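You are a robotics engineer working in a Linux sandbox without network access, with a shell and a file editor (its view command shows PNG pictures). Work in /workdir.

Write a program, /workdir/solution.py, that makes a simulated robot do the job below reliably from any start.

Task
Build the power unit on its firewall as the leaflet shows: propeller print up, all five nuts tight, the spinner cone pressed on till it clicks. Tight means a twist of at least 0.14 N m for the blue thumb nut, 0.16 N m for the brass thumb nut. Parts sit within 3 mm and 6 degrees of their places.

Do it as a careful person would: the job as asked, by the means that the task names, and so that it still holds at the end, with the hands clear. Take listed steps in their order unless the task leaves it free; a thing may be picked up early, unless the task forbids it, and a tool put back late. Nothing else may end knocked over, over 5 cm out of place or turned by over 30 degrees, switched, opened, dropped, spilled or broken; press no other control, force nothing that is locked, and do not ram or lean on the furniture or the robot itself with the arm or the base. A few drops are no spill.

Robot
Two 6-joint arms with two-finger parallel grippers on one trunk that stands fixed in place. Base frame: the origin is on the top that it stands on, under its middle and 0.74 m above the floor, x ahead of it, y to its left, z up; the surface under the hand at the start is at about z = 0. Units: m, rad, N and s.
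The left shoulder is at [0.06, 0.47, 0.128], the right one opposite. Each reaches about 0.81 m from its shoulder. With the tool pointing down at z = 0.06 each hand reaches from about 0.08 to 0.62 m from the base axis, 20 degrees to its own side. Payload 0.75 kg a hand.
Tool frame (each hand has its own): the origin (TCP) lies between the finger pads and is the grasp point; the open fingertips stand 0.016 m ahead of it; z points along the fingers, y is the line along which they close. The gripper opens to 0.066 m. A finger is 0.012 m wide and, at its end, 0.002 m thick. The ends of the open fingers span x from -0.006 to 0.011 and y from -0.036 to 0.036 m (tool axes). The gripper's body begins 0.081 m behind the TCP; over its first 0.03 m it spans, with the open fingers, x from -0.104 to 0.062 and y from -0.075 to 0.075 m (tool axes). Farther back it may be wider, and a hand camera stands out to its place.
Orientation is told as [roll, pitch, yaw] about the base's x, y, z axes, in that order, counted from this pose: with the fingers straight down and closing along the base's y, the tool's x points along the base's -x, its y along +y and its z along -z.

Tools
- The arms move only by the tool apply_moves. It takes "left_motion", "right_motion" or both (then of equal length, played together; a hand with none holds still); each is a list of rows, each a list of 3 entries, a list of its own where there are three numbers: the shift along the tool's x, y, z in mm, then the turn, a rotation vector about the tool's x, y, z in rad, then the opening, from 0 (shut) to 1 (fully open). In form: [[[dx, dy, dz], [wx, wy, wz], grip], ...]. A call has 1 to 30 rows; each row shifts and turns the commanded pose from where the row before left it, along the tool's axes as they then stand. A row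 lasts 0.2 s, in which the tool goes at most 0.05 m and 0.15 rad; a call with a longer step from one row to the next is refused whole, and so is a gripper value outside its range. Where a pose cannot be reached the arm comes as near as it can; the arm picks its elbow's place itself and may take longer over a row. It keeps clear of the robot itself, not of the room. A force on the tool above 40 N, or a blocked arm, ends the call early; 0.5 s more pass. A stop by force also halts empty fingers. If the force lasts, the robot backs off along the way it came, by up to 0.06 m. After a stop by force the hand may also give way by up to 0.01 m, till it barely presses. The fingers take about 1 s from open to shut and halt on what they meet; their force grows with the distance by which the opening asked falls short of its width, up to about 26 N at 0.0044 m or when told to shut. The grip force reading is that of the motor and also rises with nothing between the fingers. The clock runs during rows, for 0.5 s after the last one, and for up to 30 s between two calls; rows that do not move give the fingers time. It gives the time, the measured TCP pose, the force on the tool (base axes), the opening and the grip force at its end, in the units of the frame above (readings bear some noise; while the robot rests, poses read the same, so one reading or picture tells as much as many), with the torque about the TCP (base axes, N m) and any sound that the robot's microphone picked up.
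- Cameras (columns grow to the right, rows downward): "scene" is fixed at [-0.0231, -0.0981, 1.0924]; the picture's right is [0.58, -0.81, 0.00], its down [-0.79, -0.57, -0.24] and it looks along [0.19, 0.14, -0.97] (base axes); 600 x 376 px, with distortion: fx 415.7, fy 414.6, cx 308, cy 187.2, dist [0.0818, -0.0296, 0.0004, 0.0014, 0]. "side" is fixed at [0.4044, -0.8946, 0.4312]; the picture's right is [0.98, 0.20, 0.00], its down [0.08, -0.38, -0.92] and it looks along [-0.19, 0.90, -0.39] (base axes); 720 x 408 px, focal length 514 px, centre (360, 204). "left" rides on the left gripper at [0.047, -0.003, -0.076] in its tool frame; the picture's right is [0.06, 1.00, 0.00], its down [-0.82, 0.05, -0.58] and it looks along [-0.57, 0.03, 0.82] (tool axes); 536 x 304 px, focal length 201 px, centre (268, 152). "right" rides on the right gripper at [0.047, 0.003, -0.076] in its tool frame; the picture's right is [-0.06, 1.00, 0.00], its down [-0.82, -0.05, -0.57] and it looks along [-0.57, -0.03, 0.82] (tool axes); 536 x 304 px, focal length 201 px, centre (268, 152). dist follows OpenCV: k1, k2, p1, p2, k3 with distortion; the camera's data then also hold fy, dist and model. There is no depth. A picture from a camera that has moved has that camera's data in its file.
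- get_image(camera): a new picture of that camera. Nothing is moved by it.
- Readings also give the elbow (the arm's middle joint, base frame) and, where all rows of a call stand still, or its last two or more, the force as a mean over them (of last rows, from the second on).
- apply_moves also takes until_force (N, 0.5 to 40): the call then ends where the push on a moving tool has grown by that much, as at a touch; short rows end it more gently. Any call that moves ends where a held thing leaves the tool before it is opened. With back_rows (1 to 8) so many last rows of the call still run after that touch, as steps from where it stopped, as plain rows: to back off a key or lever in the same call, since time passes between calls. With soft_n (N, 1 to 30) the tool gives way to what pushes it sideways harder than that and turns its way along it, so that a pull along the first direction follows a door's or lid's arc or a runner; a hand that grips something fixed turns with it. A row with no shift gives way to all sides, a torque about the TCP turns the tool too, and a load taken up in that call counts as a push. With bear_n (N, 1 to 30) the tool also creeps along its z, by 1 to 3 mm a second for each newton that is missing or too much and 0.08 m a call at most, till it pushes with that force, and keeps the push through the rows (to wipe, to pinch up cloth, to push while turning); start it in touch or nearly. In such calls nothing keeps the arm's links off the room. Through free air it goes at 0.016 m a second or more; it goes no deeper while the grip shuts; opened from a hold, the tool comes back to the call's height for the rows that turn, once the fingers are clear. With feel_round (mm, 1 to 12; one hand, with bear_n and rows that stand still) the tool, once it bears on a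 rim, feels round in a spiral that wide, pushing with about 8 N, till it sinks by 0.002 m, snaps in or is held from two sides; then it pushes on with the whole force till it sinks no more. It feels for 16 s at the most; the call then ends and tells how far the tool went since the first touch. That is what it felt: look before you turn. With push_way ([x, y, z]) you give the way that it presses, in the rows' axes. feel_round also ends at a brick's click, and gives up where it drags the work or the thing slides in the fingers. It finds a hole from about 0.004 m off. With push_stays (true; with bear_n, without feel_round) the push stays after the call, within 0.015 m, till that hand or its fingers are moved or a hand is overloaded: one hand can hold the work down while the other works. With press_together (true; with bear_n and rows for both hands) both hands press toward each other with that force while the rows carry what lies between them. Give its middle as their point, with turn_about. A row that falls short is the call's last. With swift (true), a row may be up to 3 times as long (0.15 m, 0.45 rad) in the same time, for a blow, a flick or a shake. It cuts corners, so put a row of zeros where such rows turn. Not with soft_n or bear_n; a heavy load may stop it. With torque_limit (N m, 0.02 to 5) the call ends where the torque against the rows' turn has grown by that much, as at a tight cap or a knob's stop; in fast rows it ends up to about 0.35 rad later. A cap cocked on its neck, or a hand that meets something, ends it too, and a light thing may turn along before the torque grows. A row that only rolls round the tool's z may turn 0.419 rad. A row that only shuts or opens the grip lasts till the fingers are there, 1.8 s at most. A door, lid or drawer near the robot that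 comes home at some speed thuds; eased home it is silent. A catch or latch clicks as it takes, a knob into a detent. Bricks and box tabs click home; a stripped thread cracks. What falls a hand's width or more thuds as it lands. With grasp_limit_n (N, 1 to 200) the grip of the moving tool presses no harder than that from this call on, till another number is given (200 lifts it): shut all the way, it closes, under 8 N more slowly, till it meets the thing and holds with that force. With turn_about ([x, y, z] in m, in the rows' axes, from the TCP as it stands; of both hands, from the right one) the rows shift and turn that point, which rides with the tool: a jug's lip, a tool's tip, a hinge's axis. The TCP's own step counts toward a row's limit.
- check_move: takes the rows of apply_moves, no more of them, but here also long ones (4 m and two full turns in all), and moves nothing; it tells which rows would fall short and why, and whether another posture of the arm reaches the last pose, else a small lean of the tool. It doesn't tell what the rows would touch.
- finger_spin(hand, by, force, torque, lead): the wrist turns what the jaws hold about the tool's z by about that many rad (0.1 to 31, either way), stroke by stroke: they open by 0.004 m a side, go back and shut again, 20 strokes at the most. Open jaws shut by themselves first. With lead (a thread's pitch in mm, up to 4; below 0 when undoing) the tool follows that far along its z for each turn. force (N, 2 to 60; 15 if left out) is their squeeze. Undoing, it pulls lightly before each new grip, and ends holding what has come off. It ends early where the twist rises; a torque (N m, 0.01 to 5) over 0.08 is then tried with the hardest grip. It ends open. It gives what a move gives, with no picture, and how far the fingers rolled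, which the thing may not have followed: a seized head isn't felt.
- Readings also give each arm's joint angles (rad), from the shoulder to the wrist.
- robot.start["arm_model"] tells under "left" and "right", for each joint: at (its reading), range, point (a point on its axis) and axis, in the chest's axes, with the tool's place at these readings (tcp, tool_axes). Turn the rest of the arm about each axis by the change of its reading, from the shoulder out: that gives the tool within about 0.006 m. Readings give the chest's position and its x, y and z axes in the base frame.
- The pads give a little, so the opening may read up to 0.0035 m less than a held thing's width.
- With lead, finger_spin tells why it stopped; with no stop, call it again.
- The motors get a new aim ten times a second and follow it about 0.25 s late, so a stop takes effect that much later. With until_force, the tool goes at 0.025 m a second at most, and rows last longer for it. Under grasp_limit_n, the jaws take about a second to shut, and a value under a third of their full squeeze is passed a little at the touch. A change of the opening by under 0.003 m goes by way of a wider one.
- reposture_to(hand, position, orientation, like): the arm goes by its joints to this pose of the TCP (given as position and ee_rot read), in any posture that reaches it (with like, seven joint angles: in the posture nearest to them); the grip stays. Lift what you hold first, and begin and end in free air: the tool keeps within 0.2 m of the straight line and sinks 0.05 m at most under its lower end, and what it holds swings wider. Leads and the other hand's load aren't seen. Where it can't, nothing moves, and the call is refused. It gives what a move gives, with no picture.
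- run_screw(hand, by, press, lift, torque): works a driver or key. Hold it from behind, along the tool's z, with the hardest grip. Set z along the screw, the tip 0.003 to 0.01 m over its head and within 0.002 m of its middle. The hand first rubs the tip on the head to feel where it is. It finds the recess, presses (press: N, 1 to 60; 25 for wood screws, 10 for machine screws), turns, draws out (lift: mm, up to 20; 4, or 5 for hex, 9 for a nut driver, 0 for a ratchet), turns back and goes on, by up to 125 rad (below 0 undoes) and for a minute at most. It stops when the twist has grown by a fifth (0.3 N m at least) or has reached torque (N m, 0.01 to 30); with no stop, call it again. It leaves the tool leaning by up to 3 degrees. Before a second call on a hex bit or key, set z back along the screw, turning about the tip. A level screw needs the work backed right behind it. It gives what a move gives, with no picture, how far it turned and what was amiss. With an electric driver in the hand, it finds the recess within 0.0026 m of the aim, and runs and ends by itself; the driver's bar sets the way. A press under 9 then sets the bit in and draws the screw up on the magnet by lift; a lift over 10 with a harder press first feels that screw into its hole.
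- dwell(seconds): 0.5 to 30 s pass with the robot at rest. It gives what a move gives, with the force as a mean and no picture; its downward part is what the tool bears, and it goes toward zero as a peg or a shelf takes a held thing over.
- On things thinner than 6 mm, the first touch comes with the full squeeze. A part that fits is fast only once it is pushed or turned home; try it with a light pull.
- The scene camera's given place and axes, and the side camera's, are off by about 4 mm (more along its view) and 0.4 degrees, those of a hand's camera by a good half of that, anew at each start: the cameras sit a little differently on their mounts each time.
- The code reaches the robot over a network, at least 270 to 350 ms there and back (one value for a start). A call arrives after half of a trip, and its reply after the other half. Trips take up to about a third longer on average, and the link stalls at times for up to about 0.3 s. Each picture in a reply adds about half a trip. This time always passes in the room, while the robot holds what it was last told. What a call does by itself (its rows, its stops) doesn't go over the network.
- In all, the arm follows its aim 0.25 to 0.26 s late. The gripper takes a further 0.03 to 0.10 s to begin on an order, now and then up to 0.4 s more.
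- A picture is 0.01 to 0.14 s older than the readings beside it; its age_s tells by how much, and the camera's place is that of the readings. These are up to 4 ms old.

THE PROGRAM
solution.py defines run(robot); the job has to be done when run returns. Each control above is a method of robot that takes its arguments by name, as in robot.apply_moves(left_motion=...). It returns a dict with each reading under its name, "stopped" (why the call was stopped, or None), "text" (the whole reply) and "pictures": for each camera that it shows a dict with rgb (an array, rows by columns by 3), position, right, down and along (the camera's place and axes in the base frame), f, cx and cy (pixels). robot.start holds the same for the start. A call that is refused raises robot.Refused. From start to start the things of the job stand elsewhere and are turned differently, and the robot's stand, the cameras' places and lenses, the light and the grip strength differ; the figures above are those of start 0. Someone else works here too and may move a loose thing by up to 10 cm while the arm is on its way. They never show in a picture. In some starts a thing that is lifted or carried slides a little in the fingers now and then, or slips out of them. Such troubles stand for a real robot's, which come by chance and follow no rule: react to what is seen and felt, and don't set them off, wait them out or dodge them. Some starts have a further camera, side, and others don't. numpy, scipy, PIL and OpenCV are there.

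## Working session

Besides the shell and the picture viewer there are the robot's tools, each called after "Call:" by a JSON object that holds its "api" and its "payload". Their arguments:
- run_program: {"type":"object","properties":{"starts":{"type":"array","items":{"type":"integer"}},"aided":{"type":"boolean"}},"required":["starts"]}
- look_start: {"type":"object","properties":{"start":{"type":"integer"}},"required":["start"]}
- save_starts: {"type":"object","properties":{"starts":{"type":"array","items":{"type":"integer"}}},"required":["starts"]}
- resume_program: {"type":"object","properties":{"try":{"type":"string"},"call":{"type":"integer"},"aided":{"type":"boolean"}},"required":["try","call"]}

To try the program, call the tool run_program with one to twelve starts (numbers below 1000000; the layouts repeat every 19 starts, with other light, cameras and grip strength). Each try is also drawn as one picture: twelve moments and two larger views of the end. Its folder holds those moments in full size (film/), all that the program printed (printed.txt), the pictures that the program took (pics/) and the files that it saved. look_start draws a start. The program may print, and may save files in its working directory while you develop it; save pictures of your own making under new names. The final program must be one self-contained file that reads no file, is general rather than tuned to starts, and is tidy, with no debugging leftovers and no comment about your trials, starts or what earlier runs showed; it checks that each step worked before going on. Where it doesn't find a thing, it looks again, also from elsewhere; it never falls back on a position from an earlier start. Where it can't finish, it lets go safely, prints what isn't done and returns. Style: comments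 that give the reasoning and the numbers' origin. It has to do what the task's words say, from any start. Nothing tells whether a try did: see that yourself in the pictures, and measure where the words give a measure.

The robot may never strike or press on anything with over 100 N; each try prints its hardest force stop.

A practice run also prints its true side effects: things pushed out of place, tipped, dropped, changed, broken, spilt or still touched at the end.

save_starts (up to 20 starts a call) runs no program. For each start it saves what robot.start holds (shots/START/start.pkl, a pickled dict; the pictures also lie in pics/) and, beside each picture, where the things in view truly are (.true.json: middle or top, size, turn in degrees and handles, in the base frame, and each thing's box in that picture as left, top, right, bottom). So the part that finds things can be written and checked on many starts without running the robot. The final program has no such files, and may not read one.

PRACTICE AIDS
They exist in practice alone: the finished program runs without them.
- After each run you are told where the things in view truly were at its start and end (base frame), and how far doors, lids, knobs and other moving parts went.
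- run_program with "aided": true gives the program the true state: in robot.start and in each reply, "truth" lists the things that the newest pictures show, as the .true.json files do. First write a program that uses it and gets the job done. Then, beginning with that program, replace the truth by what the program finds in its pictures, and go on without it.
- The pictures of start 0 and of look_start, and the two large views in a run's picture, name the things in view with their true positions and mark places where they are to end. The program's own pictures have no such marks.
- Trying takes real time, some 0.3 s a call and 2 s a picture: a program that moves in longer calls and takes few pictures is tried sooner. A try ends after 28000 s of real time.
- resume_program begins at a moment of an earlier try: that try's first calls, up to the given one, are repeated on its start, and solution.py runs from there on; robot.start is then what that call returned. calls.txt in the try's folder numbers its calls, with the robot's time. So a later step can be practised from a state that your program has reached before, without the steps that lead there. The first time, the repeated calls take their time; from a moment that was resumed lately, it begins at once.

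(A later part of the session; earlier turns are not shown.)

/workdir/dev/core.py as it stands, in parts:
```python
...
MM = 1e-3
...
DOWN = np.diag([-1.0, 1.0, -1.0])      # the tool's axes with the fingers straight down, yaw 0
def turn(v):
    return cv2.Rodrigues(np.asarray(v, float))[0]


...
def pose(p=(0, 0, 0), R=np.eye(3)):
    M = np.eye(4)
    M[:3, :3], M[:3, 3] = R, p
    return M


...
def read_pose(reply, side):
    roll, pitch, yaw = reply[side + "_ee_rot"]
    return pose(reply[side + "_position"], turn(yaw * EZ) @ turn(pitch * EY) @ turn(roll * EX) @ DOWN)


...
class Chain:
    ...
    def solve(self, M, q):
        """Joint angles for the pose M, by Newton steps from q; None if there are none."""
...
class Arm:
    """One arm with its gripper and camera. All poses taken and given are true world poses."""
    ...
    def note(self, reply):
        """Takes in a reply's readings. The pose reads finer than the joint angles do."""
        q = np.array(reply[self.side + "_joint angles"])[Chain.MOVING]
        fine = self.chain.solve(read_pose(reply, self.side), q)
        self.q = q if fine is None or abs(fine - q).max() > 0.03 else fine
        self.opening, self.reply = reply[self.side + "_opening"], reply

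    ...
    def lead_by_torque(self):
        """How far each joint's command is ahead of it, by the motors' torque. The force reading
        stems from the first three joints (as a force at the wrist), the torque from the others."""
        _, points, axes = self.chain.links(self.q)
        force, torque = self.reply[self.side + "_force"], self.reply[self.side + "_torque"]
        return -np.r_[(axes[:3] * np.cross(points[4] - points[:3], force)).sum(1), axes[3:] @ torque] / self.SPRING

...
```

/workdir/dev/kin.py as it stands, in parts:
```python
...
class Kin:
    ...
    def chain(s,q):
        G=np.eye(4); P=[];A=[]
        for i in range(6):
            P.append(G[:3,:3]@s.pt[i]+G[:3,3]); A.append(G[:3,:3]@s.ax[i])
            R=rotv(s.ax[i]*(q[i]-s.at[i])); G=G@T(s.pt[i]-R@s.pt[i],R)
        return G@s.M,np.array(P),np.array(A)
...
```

```bash
cd /workdir; cat > dev/a12.py <<'EOF'
import sys; sys.path.insert(0,'/workdir/dev')
from core import *
import pickle
np.set_printoptions(precision=0,suppress=True,linewidth=220)
class R: pass
st,LOG=pickle.load(open(sys.argv[1]+'/log.pkl','rb')); r=R(); r.start=st
side=sys.argv[2]; a=Arm(r,side,np.zeros(2))
M=read_pose(st,side); M[:3,:3]=DOWN; qp=a.q; cp=a.q
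for n,k,o in LOG:
    if n=='apply_moves' and side+'_motion' in k:
        for d,w,g in k[side+'_motion']: M=M@pose(np.array(d)*MM,turn(w))
        a.note(o); c=a.chain.solve(M,a.q)
        print('%2d'%len(k[side+'_motion']),'%.1f'%o['t'],'q',a.q*100,'dcmd',(c-cp)*1e3,'dq',(a.q-qp)*1e3,'e',(c-a.q)*1e3,'tq',a.lead_by_torque()*1e3); qp=a.q; cp=c
EOF
python3 dev/a12.py runs/004_start5 left; python3 dev/a12.py runs/004_start0 right | tail -18; grep look runs/004_start5/printed.txt | head -13
```

```text
14 3.5 q [ 57. -37. 187.   1. 163. -13.] dcmd [ -392. -1106.  1430.    -2.  -360. -1090.] dq [ -402. -1097.  1410.     4.  -344. -1100.] e [ 10.  -8.  21.  -6. -16.   9.] tq [ -1. -17.   4.   0.   3.  -3.]
12 10.1 q [ 97.  24. 130.  -1. 162.  19.] dcmd [ 393.  634. -585.   -7.  -12.  306.] dq [ 400.  616. -567.  -13.  -12.  317.] e [  3.   9.   2.   0. -16.  -1.] tq [ 1. 12. -8. -1.  4.  3.]
13 14.4 q [100.  30. 134. -12. 150. -61.] dcmd [  28.   52.   55. -114. -122. -797.] dq [  29.   55.   41. -111. -118. -797.] e [  3.   7.  16.  -3. -21.  -2.] tq [ 1.  2.  5.  0. -4. -3.]
10 18.0 q [ 87.   6. 166. -25. 158. -74.] dcmd [-133. -261.  321. -138.   90. -119.] dq [-131. -237.  318. -135.   83. -132.] e [  1. -17.  19.  -6. -14.  12.] tq [  0. -23.   5.  -1.   4.  -2.]
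10 21.6 q [  43.  -30.  201.  -11.  143. -118.] dcmd [-438. -355.  353.  146. -168. -445.] dq [-437. -360.  349.  140. -154. -436.] e [  0. -12.  23.   1. -28.   3.] tq [ -1. -12.   8.   1.  -3.  -1.]
10 25.3 q [ -11.  -27.  198.  -12.  142. -172.] dcmd [-538.   49.  -43.  -12.   -2. -537.] dq [-545.   32.  -25.   -2.   -8. -548.] e [  8.   5.   5.  -9. -22.  13.] tq [-1.  7. -8.  1.  0. -1.]
18 30.5 q [ 27.  20. 144. -12. 150.  23.] dcmd [ 383.  466. -550.   -2.   87. 1953.] dq [ 380.  467. -548.   -1.   80. 1948.] e [ 11.   5.   3. -10. -14.  18.] tq [ 1.  9. -9.  1.  4.  2.]
11 34.2 q [ 53.  65.  62.   2. 197.  90.] dcmd [ 262.  439. -790.  146.  463.  656.] dq [ 268.  450. -813.  138.  474.  671.] e [  5.  -7.  26.  -3. -25.   3.] tq [-2. 12. -5.  0.  4. -1.]
11 37.8 q [ 79.   1. 172. -31. 123.  80.] dcmd [ 256. -658. 1097. -339. -743.  -87.] dq [ 257. -643. 1100. -333. -740.  -95.] e [  4. -21.  23. -10. -29.  10.] tq [  2. -17.   8.  -1.  -4.   0.]
 9 41.1 q [ 92. -13. 185. -12. 142.  89.] dcmd [ 133. -133.  123.  199.  196.   85.] dq [ 132. -143.  127.  190.  184.   86.] e [  6. -11.  19.  -1. -17.   9.] tq [  1. -17.   6.   1.   2.   2.]
 9 44.2 q [112. -10. 183.   6. 151. 107.] dcmd [196.  62. -37. 189.  90. 172.] dq [199.  38. -22. 182.  88. 182.] e [  3.  13.   4.   5. -15.  -1.] tq [ 3.  3. -7.  0.  2.  1.]
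30 51.8 q [ 135.  -25.  197.  -12.  142. -229.] dcmd [  228.  -179.   159.  -188.   -98. -3366.] dq [  233.  -154.   140.  -183.   -86. -3356.] e [ -3. -12.  23.   1. -28. -11.] tq [  1. -13.   7.  -1.  -3.  -3.]
 4 53.4 q [ 136.  -25.  197.  -12.  142. -234.] dcmd [  4.  -2.   2.  -3.  -1. -50.] dq [  1.  -4.   4.  -2.  -3. -57.] e [ -0. -10.  22.   0. -26.  -4.] tq [ 0. -9.  5.  0. -2. -3.]
29 60.6 q [ 59. -34. 185. -11. 163. -15.] dcmd [-765.  -93. -133.    9.  223. 2208.] dq [-766.  -88. -121.   11.  213. 2193.] e [  1. -15.  10.  -2. -16.  11.] tq [ -1. -10.  -6.   0.  -0.   1.]
17 119.7 q [110. 100.  28. -12. 186.  10.] dcmd [  512.  1321. -1491.    -3.   192.   249.] dq [  510.  1338. -1573.    -7.   228.   251.] e [  3. -32.  92.   2. -52.   8.] tq [ 1. 12.  3.  0.  4. -3.]
 5 122.1 q [110.  94.  52. -12. 171.  11.] dcmd [  -0.  -67.  184.    4. -131.   -1.] dq [   2.  -53.  246.    3. -153.    6.] e [  0. -46.  30.   3. -31.   2.] tq [  2. -25.  -1.   0.  -5.   1.]
 5 124.0 q [110.  93.  52. -11. 171.  10.] dcmd [ -3. -22.   7.   2.  -3.  -6.] dq [ -1. -13.  -1.   7.   2.  -8.] e [ -2. -55.  39.  -1. -35.   3.] tq [  2. -26.  -6.   1.   0.  -0.]
 4 125.7 q [110.  92.  53. -11. 170.  10.] dcmd [  0. -10.   3.  -5.  -2.   7.] dq [ -0. -13.   6.  -3.  -4.   4.] e [ -1. -52.  36.  -3. -33.   7.] tq [ -0. -29.  -5.  -0.   3.   2.]
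 3 127.1 q [110.  90.  55. -12. 168.  11.] dcmd [  0.  -8.  27.   1. -22.  -1.] dq [  0. -11.  25.  -2. -23.   3.] e [ -1. -48.  39.  -1. -32.   3.] tq [  0. -34.  -2.  -1.  -4.   2.]
 3 128.6 q [110.  91.  55. -12. 169.  11.] dcmd [-0. -1.  2.  4.  2. -4.] dq [-0.  2. -4.  1.  6. -1.] e [ -1. -52.  45.   3. -37.  -0.] tq [ -2. -21.  -5.  -0.   4.  -0.]
 3 130.1 q [110.  90.  56. -11. 167.  10.] dcmd [ 0. -0.  1.  0. -3. -0.] dq [ -0.  -8.  15.   4. -12.  -5.] e [ -1. -44.  31.  -1. -28.   5.] tq [ -3. -21.   2.  -1.  -4.   1.]
29 109.2 q [ 58. -34. 186.   2. 161. -18.] dcmd [-769.  -92. -127.   17.  219. 2203.] dq [-779.  -87. -119.   23.  212. 2175.] e [  7. -15.   3.  -4. -11.  17.] tq [  0. -19. -10.   0.   4.   2.]
15 146.3 q [ 95.  61. 100.   0. 152.  -6.] dcmd [ 364.  978. -863.   -9.  -89.  104.] dq [ 367.  954. -854.  -13.  -94.  120.] e [ 4.  9. -6.  0. -7.  1.] tq [ 1. 15. -8. -0.  4.  2.]
 4 148.3 q [ 95.  61. 105.   1. 146.  -7.] dcmd [  2. -23.  69.   5. -72. -12.] dq [  3.  -0.  52.   2. -61.  -4.] e [  3. -14.  11.   3. -17.  -7.] tq [ 2. -3.  3. -0. -2. -1.]
 2 149.5 q [ 95.  61. 106.   1. 146.  -7.] dcmd [-3. -2.  7. -1. -4. -1.] dq [ 1.  1.  3. -0. -0. -4.] e [ -1. -16.  15.   3. -22.  -4.] tq [ 2. -3.  7. -0. -4. -1.]
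 2 150.7 q [ 95.  61. 106.   0. 145.  -7.] dcmd [-1. -2.  3. -0. -1.  8.] dq [  0.  -2.   9.  -2. -10.   3.] e [ -2. -17.  10.   4. -12.   1.] tq [  0. -13.   6.  -1.  -4.   1.]
 3 152.1 q [ 95.  61. 108.   1. 144.  -8.] dcmd [ -1.   2.  12.   2. -13.  -8.] dq [ -3.   1.  12.   8. -10. -10.] e [  1. -16.  10.  -1. -16.   3.] tq [-1. -4.  7.  0. -3. -1.]
 3 153.5 q [ 95.  61. 108.   1. 144.  -7.] dcmd [ 3. -1. -4. -5. -1.  9.] dq [ 0. -0.  1. -2. -1.  7.] e [  3. -17.   5.  -5. -16.   5.] tq [ 1. -9. -7. -0.  3.  1.]
 2 154.7 q [ 95.  61. 108.   0. 143.  -7.] dcmd [ 0. -1. -2. -2. -1.  1.] dq [ 0.  0. -0. -6. -5. -2.] e [  3. -18.   4.  -1. -11.   7.] tq [ -1. -18.   3.  -1.  -4.   3.]
 7 157.3 q [ 95.  61.  97.   1. 156.  -7.] dcmd [   0.  -11. -123.    6.  134.    0.] dq [   1.   -4. -112.    3.  127.    0.] e [  3. -25.  -7.   2.  -4.   7.] tq [  2. -23. -11.   1.   5.   1.]
 8 159.7 q [108.  46. 127.   0. 141.   6.] dcmd [ 130. -161.  329.   -7. -163.  131.] dq [ 128. -152.  307.   -5. -147.  130.] e [  5. -33.  15.  -1. -21.   9.] tq [ -0. -27.   6.  -1.  -4.   2.]
 4 161.7 q [108.  45. 131.   0. 135.   6.] dcmd [  1.   9.  47.   5. -61.   2.] dq [  4.  -1.  41.   2. -59.   3.] e [  2. -24.  21.   3. -23.   7.] tq [ 1. -3. 10.  0. -4.  2.]
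 3 163.1 q [108.  45. 132.   0. 135.   6.] dcmd [-3. -1.  2.  1. -2. -2.] dq [ 0. -0.  2. -1. -3. -0.] e [ -1. -24.  21.   4. -22.   6.] tq [ -2. -15.   3.   0.  -0.  -1.]
 2 164.3 q [108.  45. 133.   0. 134.   7.] dcmd [-0. -0.  2.  1. -1.  2.] dq [ 0. -1. 10. -0. -8.  4.] e [ -2. -23.  13.   5. -15.   4.] tq [  0. -13.   8.  -0.  -4.   3.]
 3 165.7 q [108.  46. 134.   1. 133.   7.] dcmd [ -1.  36.   9.   1. -13.  -9.] dq [ -1.   5.  17.   4. -18.  -0.] e [ -1.   8.   4.   1. -10.  -5.] tq [-1. 12. -3. -0.  4. -1.]
 3 167.1 q [108.  46. 133.   1. 134.   6.] dcmd [ -0. -33. -17.  -6.  10.  -0.] dq [ -0.   0. -14.  -2.  16.  -7.] e [ -1. -25.   1.  -3. -16.   1.] tq [ -0. -20. -10.  -0.   4.  -3.]
 3 168.5 q [108.  46. 133.   1. 134.   6.] dcmd [ -0.   0.  17.   1. -10.  10.] dq [-1. -0. -0. -0.  0.  2.] e [ -0. -24.  18.  -2. -26.   9.] tq [ -1. -18.   7.  -0.  -4.  -1.]
 7 171.1 q [108.  44. 125.   1. 144.   7.] dcmd [   1.  -26. -109.    0.  126.    0.] dq [  0. -23. -77.  -1. 102.   5.] e [  1. -27. -14.  -0.  -3.   5.] tq [ -0. -32. -10.   0.   4.  -2.]
14 174.7 q [ 58. -36. 186.   2. 162. -18.] dcmd [-498. -783.  641.   13.  161. -243.] dq [-505. -795.  609.   16.  172. -249.] e [  8. -15.  18.  -3. -14.  10.] tq [ -0. -18.   5.   1.   4.  -2.]
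left look False 372/416 True [-27.4  76.7   6.6] [-3.63  5.52  1.79] sd [86.6 83.  10.7] 0.28
left look False 333/367 True [ 0.3  1.9 -0.2] [-0.06  0.02  0.04] sd [2.8 2.7 0.6] 0.19
left look False 420/459 True [-0.7 -0.5  0.4] [-0.11  0.06 -0.02] sd [3.3 0.8 0.9] 0.20
left look False 311/337 True [ 0.3 -0.4 -1. ] [-0.1   0.06 -0.02] sd [0.8 1.  1. ] 0.24
left look True 208/219 True [-0.4  0.5 -0.3] [ 0.07  0.09 -0.01] sd [0.6 0.7 0.7] 0.01
left look True 105/110 True [-0.  -0.6  0. ] [ 0.02 -0.03 -0.01] sd [0.8 0.8 0.4] 0.01
left look True 174/179 True [-0.1  0.5  0. ] [-0.02 -0.01  0.  ] sd [0.7 0.6 0.4] 0.01
left look True 213/228 True [-0.2 -0.2  0.2] [-0.03 -0.03 -0.02] sd [0.6 0.4 0.3] 0.01
left look True 293/327 True [ 0.1 -0.3 -0. ] [-0.03 -0.06 -0.01] sd [0.4 0.4 0.3] 0.01
left look True 290/330 True [-0.  -0.3 -0.1] [ 0.05 -0.03 -0.03] sd [0.4 0.4 0.3] 0.01
left look True 31/32 True [0.2 0.  0. ] [ 0.01 -0.02 -0.01] sd [0.4 0.4 0.3] 0.01
left look True 265/281 True [ 0.3 -0.4  0. ] [-0.03 -0.04 -0.01] sd [0.3 0.3 0.3] 0.01
right look False 191/255 True [-26.2  69.1  -1.6] [ 0.73 -0.24  2.83] sd [86.6 83.  10.6] 0.19
```

```bash
cd /workdir && ls && ls src dev && wc -l src/*.py dev/*.py && cat src/a_geom.py src/b_dims.py
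```

```text
dev
mont.py
pics
runs
shots
solution.py
src
start0
v
dev:
__pycache__
a1.py
a10.py
a11.py
a12.py
a2.py
a3.py
a4.py
a5.py
a6.py
a7.py
a8.py
a9.py
cal.pkl
cal2.pkl
core.py
kin.py
mk.py
t_survey.py
trk.py

src:
a_geom.py
b_dims.py
c_arm.py
d_view.py
   88 src/a_geom.py
   12 src/b_dims.py
  292 src/c_arm.py
  179 src/d_view.py
   24 dev/a1.py
   26 dev/a10.py
   14 dev/a11.py
   13 dev/a12.py
   13 dev/a2.py
   15 dev/a3.py
   19 dev/a4.py
   25 dev/a5.py
   32 dev/a6.py
    2 dev/a7.py
   15 dev/a8.py
   21 dev/a9.py
  571 dev/core.py
   43 dev/kin.py
    6 dev/mk.py
   54 dev/t_survey.py
   90 dev/trk.py
 1554 total
import cv2
import numpy as np
from scipy.optimize import least_squares

# ------------------------------------------------------------------------------------------------
# Geometry. Poses are 4 x 4 matrices. "World" is the stand's own frame: the origin lies on the
# table under the middle of the firewall, with the axes along the board's edges (about the base's).
# ------------------------------------------------------------------------------------------------
MM = 1e-3
DEG = np.pi / 180
EX, EY, EZ = np.eye(3)
DOWN = np.diag([-1.0, 1.0, -1.0])      # the tool's axes with the fingers straight down, yaw 0


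def turn(v):
    return cv2.Rodrigues(np.asarray(v, float))[0]


def turn_of(R):
    """The rotation vector of R; exact for tiny angles too, which OpenCV rounds to zero."""
    s = np.array([R[2, 1] - R[1, 2], R[0, 2] - R[2, 0], R[1, 0] - R[0, 1]]) / 2
    return s if s @ s < 1e-6 and np.trace(R) > 0 else cv2.Rodrigues(R)[0].ravel()


def pose(p=(0, 0, 0), R=np.eye(3)):
    M = np.eye(4)
    M[:3, :3], M[:3, 3] = R, p
    return M


def inverse(M):
    return pose(-M[:3, :3].T @ M[:3, 3], M[:3, :3].T)


def apply(M, points):
    return np.asarray(points) @ M[:3, :3].T + M[:3, 3]


def nudged(M, x):
    """M shifted by x[:3] and turned about its own origin by x[3:], both in world axes."""
    return pose(M[:3, 3] + x[:3], turn(x[3:]) @ M[:3, :3])


def difference(A, B):
    """The x for which nudged(B, x) is A."""
    return np.r_[A[:3, 3] - B[:3, 3], turn_of(A[:3, :3] @ B[:3, :3].T)]


def raised(M, dz):
    return pose(dz * EZ) @ M


def length(v):
    return np.linalg.norm(v, axis=-1)


def unit(v):
    return v / (length(v)[..., None] + 1e-12)


def wrap(a, period=2 * np.pi):
    return (a + period / 2) % period - period / 2


def bearing(v):
    return np.arctan2(v[1], v[0])


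def heading(a):
    return np.array([np.cos(a), np.sin(a), 0.0])


def swing(a, b):
    """The shortest rotation vector that takes the direction a to b."""
    c = np.cross(a, b)
    return unit(c) * np.arctan2(length(c), np.dot(a, b))


def hand_pose(p, yaw, lean=0.0):
    """A tool pose whose camera faces along yaw; lean > 0 points the fingers that way too."""
    return pose(p, turn(yaw * EZ) @ turn(-lean * EY) @ DOWN)


def ring(radius, z, n=24):
    a = np.arange(n) * 2 * np.pi / n
    return np.c_[radius * np.cos(a), radius * np.sin(a), np.full(n, z)]


# ------------------------------------------------------------------------------------------------
# The kit's dimensions (m), measured in calibrated hand-camera pictures.
# ------------------------------------------------------------------------------------------------
OPEN = 0.066
BOARD_MIDDLE, BOARD_HALF, BOARD_TOP = np.array([-0.0198, 0.00055]), np.array([0.165, 0.44]), 0.012
GRID = 0.05                                  # the board's ruling, centred on the board
BASE_HALF, BASE_TOP = np.array([0.07, 0.08]), 0.028
PLY_HALF, PLY_TOP = 0.052, 0.034
STUDS = 0.038 * np.array([[1, 1], [1, -1], [-1, -1], [-1, 1]])
STUD_TOP = 0.075
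```

```bash
cd /workdir && cat src/c_arm.py
```

```text
# ------------------------------------------------------------------------------------------------
# The arm: kinematics, a calibration that maps readings to true poses, and friction-aware moves.
# ------------------------------------------------------------------------------------------------
class Trouble(Exception):
    """A step did not work out."""


def read_pose(reply, side):
    roll, pitch, yaw = reply[side + "_ee_rot"]
    return pose(reply[side + "_position"], turn(yaw * EZ) @ turn(pitch * EY) @ turn(roll * EX) @ DOWN)


def camera_pose(picture):
    u, _, vt = np.linalg.svd(np.array([picture["right"], picture["down"], picture["along"]]).T)
    return pose(picture["position"], u @ vt)


class Chain:
    """The six moving joints as robot.start["arm_model"] tells them, in the base frame."""
    MOVING = [0, 1, 3, 4, 5, 6]

    def __init__(self, start, side):
        model, chest = start["arm_model"][side], np.array(start["chest position"])
        self.at = np.array(model["at"])[self.MOVING]
        self.points = np.array(model["point"])[self.MOVING] + chest
        self.axes = unit(np.array(model["axis"])[self.MOVING])
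        self.low, self.high = np.array(model["range"])[self.MOVING].T
        u, _, vt = np.linalg.svd(np.array(model["tool_axes"]).T)
        self.tool = pose(model["tcp"] + chest, u @ vt)

    def links(self, q):
        """The tool's pose, and a point on each joint's axis with its direction."""
        R, t = np.eye(3), np.zeros(3)
        points, axes = np.empty((6, 3)), np.empty((6, 3))
        for j in range(6):
            points[j], axes[j] = R @ self.points[j] + t, R @ self.axes[j]
            R = R @ turn(self.axes[j] * (q[j] - self.at[j]))
            t = points[j] - R @ self.points[j]
        return pose(t, R) @ self.tool, points, axes

    def forward(self, q):
        return self.links(q)[0]

    def solve(self, M, q):
        """Joint angles for the pose M, by Newton steps from q; None if there are none."""
        for _ in range(25):
            F, points, axes = self.links(q)
            error = difference(M, F)
            if abs(error).max() < 2e-6:
                return q
            J = np.vstack([np.cross(axes, F[:3, 3] - points).T, axes.T])
            step = J.T @ np.linalg.solve(J @ J.T + 1e-7 * np.eye(6), error)
            q = q + step * min(1, 0.4 / abs(step).max())
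        return None


class Calibration:
    """Where the hand and its camera truly are for given joint readings.

    The unknowns: six joint offsets, the arm's foot in the world (shift, turn), the camera on its
    mount (shift, turn) and the sag of shoulder and elbow per metre of lever. Every picture of the
    board adds to a least-squares fit of them, which then predicts the camera within about 0.3 mm.
    """
    SPREAD = np.r_[[0.01, 0.015, 0.015, 0.05, 0.05, 0.06], [0.08, 0.08, 0.004], [0.012, 0.012, 0.1],
                   [0.003, 0.003, 0.005], [0.005] * 3, [0.01] * 2]
    UNEXPLAINED = np.diag(np.r_[[0.2 * MM] * 3, [0.025 * DEG] * 3] ** 2)

    def __init__(self, chain, mount, stand):
        self.chain, self.mount, self.sightings = chain, mount, []
        self.prior = np.r_[np.zeros(6), -stand[:2], np.zeros(12)]
        self.x, self.cov = self.prior.copy(), np.diag(self.SPREAD ** 2)

    def foot(self):
        """Takes this arm's base frame to the world."""
        p = self.chain.points[1]
        return pose(p + self.x[6:9], turn(self.x[9:12])) @ pose(-p)

    def eye(self):
        """The camera in the tool frame."""
        return self.mount @ pose(self.x[12:15], turn(self.x[15:18]))

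    def _levers(self, q):
        _, points, axes = self.chain.links(q)
        return np.cross(points[5] - points[1:3], -EZ) @ axes[1]

    def offsets(self, q):
        return self.x[:6] + np.r_[0, self.x[18:] * self._levers(q), 0, 0, 0]

    def tool(self, q):
        return self.foot() @ self.chain.forward(q + self.offsets(q))

    def joints(self, M, q):
        """The readings at which the tool truly has the pose M, or None."""
        true = self.chain.solve(inverse(self.foot()) @ M, q + self.x[:6])
        return None if true is None else true - self.offsets(true - self.x[:6])

    def camera(self, q):
        """The camera's pose and its derivative by the unknowns."""
        foot = self.foot()
        M, points, axes = self.chain.links(q + self.offsets(q))
        C = foot @ M @ self.eye()
        points, axes = apply(foot, points), axes @ foot[:3, :3].T
        J = np.zeros((6, 20))
        J[:3, :6], J[3:, :6] = np.cross(axes, C[:3, 3] - points).T, axes.T
        J[:3, 6:9], J[3:, 9:12] = np.eye(3), np.eye(3)
        J[:3, 9:12] = np.cross(np.eye(3), C[:3, 3] - points[1]).T
        J[:3, 12:15], J[3:, 15:18] = C[:3, :3], C[:3, :3]
        J[:, 18:] = J[:, 1:3] * self._levers(q)
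        return C, J

    def predict(self, q):
        C, J = self.camera(q)
        return C, J @ self.cov @ J.T + self.UNEXPLAINED

    def add(self, q, C, information, slope):
        """Takes in one picture: the curvature and slope of its misfit at the camera pose C."""
        soften = np.linalg.inv(np.eye(6) + information @ self.UNEXPLAINED)
        self.sightings.append((q, C, soften @ information, soften @ slope))
        for _ in range(3 if len(self.sightings) < 8 else 1):
            H, g = np.diag(self.SPREAD ** -2), (self.x - self.prior) / self.SPREAD ** 2
            for q, C, information, slope in self.sightings[:20] + self.sightings[20:][-20:]:
                predicted, J = self.camera(q)
                error = difference(predicted, C)
                weight = 1 / (1 + error @ information @ error / 60) if len(self.sightings) > 4 else 1
                H += weight * J.T @ information @ J
                g += weight * J.T @ (information @ error + slope)
            self.x, self.cov = self.x - np.linalg.solve(H, g), np.linalg.inv(H)


class Arm:
    """One arm with its gripper and camera. All poses taken and given are true world poses."""
    # Each joint is a spring (N m / rad) behind dry friction: it stands still until its command
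    # leads it by DRAG (rad), and then trails by as much. Both are from the arm's own readings.
    SPRING = np.array([200.0, 85, 160, 100, 55, 15])
    DRAG = np.array([3.0, 17, 8.5, 6, 4, 3]) * 1e-3
    TORQUE_NOISE = np.array([3.0, 5, 4, 4, 3, 4]) * 1e-3     # of a lead reckoned from the torque

    def __init__(self, robot, side, stand):
        self.robot, self.side = robot, side
        self.chain = Chain(robot.start, side)
        self.q = np.array(robot.start[side + "_joint angles"])[Chain.MOVING]
        self.aim = self.q.copy()
        self.drag, self.doubt = self.DRAG.copy(), np.zeros((6, 2, 2))
        self.doubt[:, 0, 0], self.doubt[:, 1, 1] = self.DRAG ** 2, (self.DRAG / 4) ** 2
        mount = inverse(read_pose(robot.start, side)) @ camera_pose(robot.start["pictures"][side])
        self.cal = Calibration(self.chain, mount, stand)
        self.grip = 1.0
        self.note(robot.start)

    def note(self, reply):
        """Takes in a reply's readings. The pose reads finer than the joint angles do."""
        q = np.array(reply[self.side + "_joint angles"])[Chain.MOVING]
        fine = self.chain.solve(read_pose(reply, self.side), q)
        self.q = q if fine is None or abs(fine - q).max() > 0.03 else fine
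        self.opening, self.reply = reply[self.side + "_opening"], reply

    @property
    def tool(self):
        return self.cal.tool(self.q)

    @property
    def shoulder(self):
        return apply(self.cal.foot(), self.chain.points[1])

    def lead_by_torque(self):
        """How far each joint's command is ahead of it, by the motors' torque. The force reading
        stems from the first three joints (as a force at the wrist), the torque from the others."""
        _, points, axes = self.chain.links(self.q)
        force, torque = self.reply[self.side + "_force"], self.reply[self.side + "_torque"]
        return -np.r_[(axes[:3] * np.cross(points[4] - points[:3], force)).sum(1), axes[3:] @ torque] / self.SPRING

    def _learn(self, moved):
        """The robot never tells its command, so a Kalman filter per joint keeps track of it and of
        the drag: from the torque, and from the lag of a joint that has just moved freely."""
        by_torque = self.lead_by_torque()
        for j in range(6):
            P = self.doubt[j]
            clues = [(np.array([1.0, 0]), by_torque[j], self.TORQUE_NOISE[j])]
            if moved[j]:
                clues.append((np.array([1.0, -moved[j]]), 0.0, 0.0015 + self.DRAG[j] / 10))
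            for h, value, noise in clues:
                gain = P @ h / (h @ P @ h + noise ** 2)
                change = gain * (value - h @ [self.aim[j] - self.q[j], self.drag[j]])
                self.aim[j] += change[0]
                self.drag[j] = np.clip(self.drag[j] + change[1], self.DRAG[j] / 3, 2 * self.DRAG[j])
                P -= np.outer(gain, h @ P)

    def lose_aim(self):
        """After a stop or one of the robot's own routines the command has to be found anew."""
        self.aim = self.q + self.lead_by_torque()
        self.doubt[:, 0, 0], self.doubt[:, 0, 1], self.doubt[:, 1, 0] = (1.5 * self.TORQUE_NOISE) ** 2, 0, 0

    def joints(self, M, q=None):
        """Joint readings for the true pose M with the elbow up, or None if it is out of reach."""
        if q is None:
            out = bearing(M[:3, 3] - 0.2 * M[:3, 2] - self.shoulder)
            sign = self.chain.axes[0, 2]
            q = np.array([sign * out, 0.2, 1.5, 0, 1.4, wrap(yaw_of(M) - out) * -sign])
        q = self.cal.joints(M, q)
        if q is None:
            return None
        # The elbow is straight at 0.2 rad; the robot refuses to go under about 0.25.
        fits = (q > self.chain.low + 0.04).all() and (q < self.chain.high - 0.04).all() and q[2] > 0.3
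        return q if fits else None

    def send(self, aims, grips=None, **options):
        """Plays joint commands as rows, splitting those that are too long for one row."""
        rows, A = [], self.chain.forward(self.aim)
        travel = abs(np.diff([self.aim] + list(aims), axis=0)).sum(0)
        for aim, grip in zip(aims, grips or [self.grip] * len(aims)):
            B = self.chain.forward(aim)
            shift, spin = B[:3, 3] - A[:3, 3], turn_of(A[:3, :3].T @ B[:3, :3])
            n = int(max(length(shift) / 0.049, length(spin) / 0.148)) + 1
            for i in range(n):
                axes = A[:3, :3] @ turn(spin * i / n)
                rows.append([(shift @ axes / n / MM).tolist(), (spin / n).tolist(), float(grip)])
            A, self.grip = B, grip
        for i in range(0, len(rows), 30):
            reply = self.robot.apply_moves(**{self.side + "_motion": rows[i:i + 30]}, **options)
            self.note(reply)
            if reply["stopped"] or "out of reach" in reply["text"]:
                self.lose_aim()
                return False
        self.aim = np.array(aims[-1])
        self.doubt[:, 0, 0] += 0.0004 ** 2 + (0.002 * min(travel[:3].max(), 1)) ** 2
        self.doubt[:, 1, 1] += (self.DRAG * 0.1 * min(travel[:3].max(), 1)) ** 2
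        return True

    def follow(self, path, free=True, **options):
        """Runs along joint angles, one for each row, leading every moving joint by its drag."""
        start, at, lead, aims = self.q, self.q.copy(), self.aim - self.q, []
        way = np.zeros(6)
        for q in path:
            moving = abs(q - at) > 0.0007
            way = np.where(moving, np.sign(q - at), way)
            lead = np.where(moving, way * self.drag, np.clip(lead, -self.drag, self.drag))
            at = np.where(moving, q, at)
            aims.append(q + np.where(way == 0, lead / 2, lead))
        done = self.send(aims + aims[-1:], **options)
        if done:
            tail = np.array([start] + list(path))[-6:]
            sure = free * ((tail[-1] - tail[0]) * way > 0.003) * ((self.q - start) * way > 0.002)
            self._learn(way * sure)
        return done

    def path_to(self, poses, speed=1.0):
        """Joint angles along straight legs through the poses, easing into the last one."""
        knots = [self.tool] + list(poses)
        legs = [difference(B, A) for A, B in zip(knots, knots[1:])]
        ends = np.cumsum([0] + [max(length(d[:3]) / 0.04, length(d[3:]) / 0.135, 1e-6) for d in legs])
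        left, stations, step = ends[-1], [], 0.05
        while left > 1e-9:
            stations.insert(0, left)
            left -= min(step, speed, max(left / 2, 0.25))
            step *= 2.2
        path, q = [], self.q
        for s in stations:
            i = min(np.searchsorted(ends, s), len(legs)) - 1
            q = self.joints(nudged(knots[i], legs[i] * (s - ends[i]) / (ends[i + 1] - ends[i])), q)
            if q is None:
                raise Trouble(f"the {self.side} arm can't follow a path")
            path.append(q)
        return path

    def line(self, *poses, speed=1.0, free=True, **options):
        return self.follow(self.path_to(poses, speed), free, **options)

    def arc(self, A, B):
        """Poses from A to B that swing round the shoulder and keep the wrist's roll in range."""
        def polar(M):
            d = M[:3, 3] - self.shoulder
            out, yaw = bearing(d), yaw_of(M)
            return np.r_[length(d[:2]), out, M[2, 3], wrap(yaw - out), turn(-out * EZ) @ swing(-EZ, M[:3, 2])]
        a, b = polar(A), polar(B)
        poses = []
        for t in np.linspace(0, 1, 3 + int(3 * abs(b - a).max()))[1:]:
            radius, out, z, yaw, *tilt = a + t * (b - a)
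            p = np.r_[(self.shoulder + radius * heading(out))[:2], z]
            poses.append(pose(p, turn(turn(out * EZ) @ tilt) @ turn((out + yaw) * EZ) @ DOWN))
        return poses

    def set_grip(self, width, **options):
        """Opens the fingers to a width (0 shuts them) and waits for them; the arm stays."""
        self.aim_before = self.aim
        return self.send([self.aim], [min(width / OPEN, 1.0)], **options)


def yaw_of(M):
    """A tool pose's yaw, once its fingers are swung back to straight down."""
    return bearing(turn(swing(M[:3, 2], -EZ)) @ -M[:3, 0])
```

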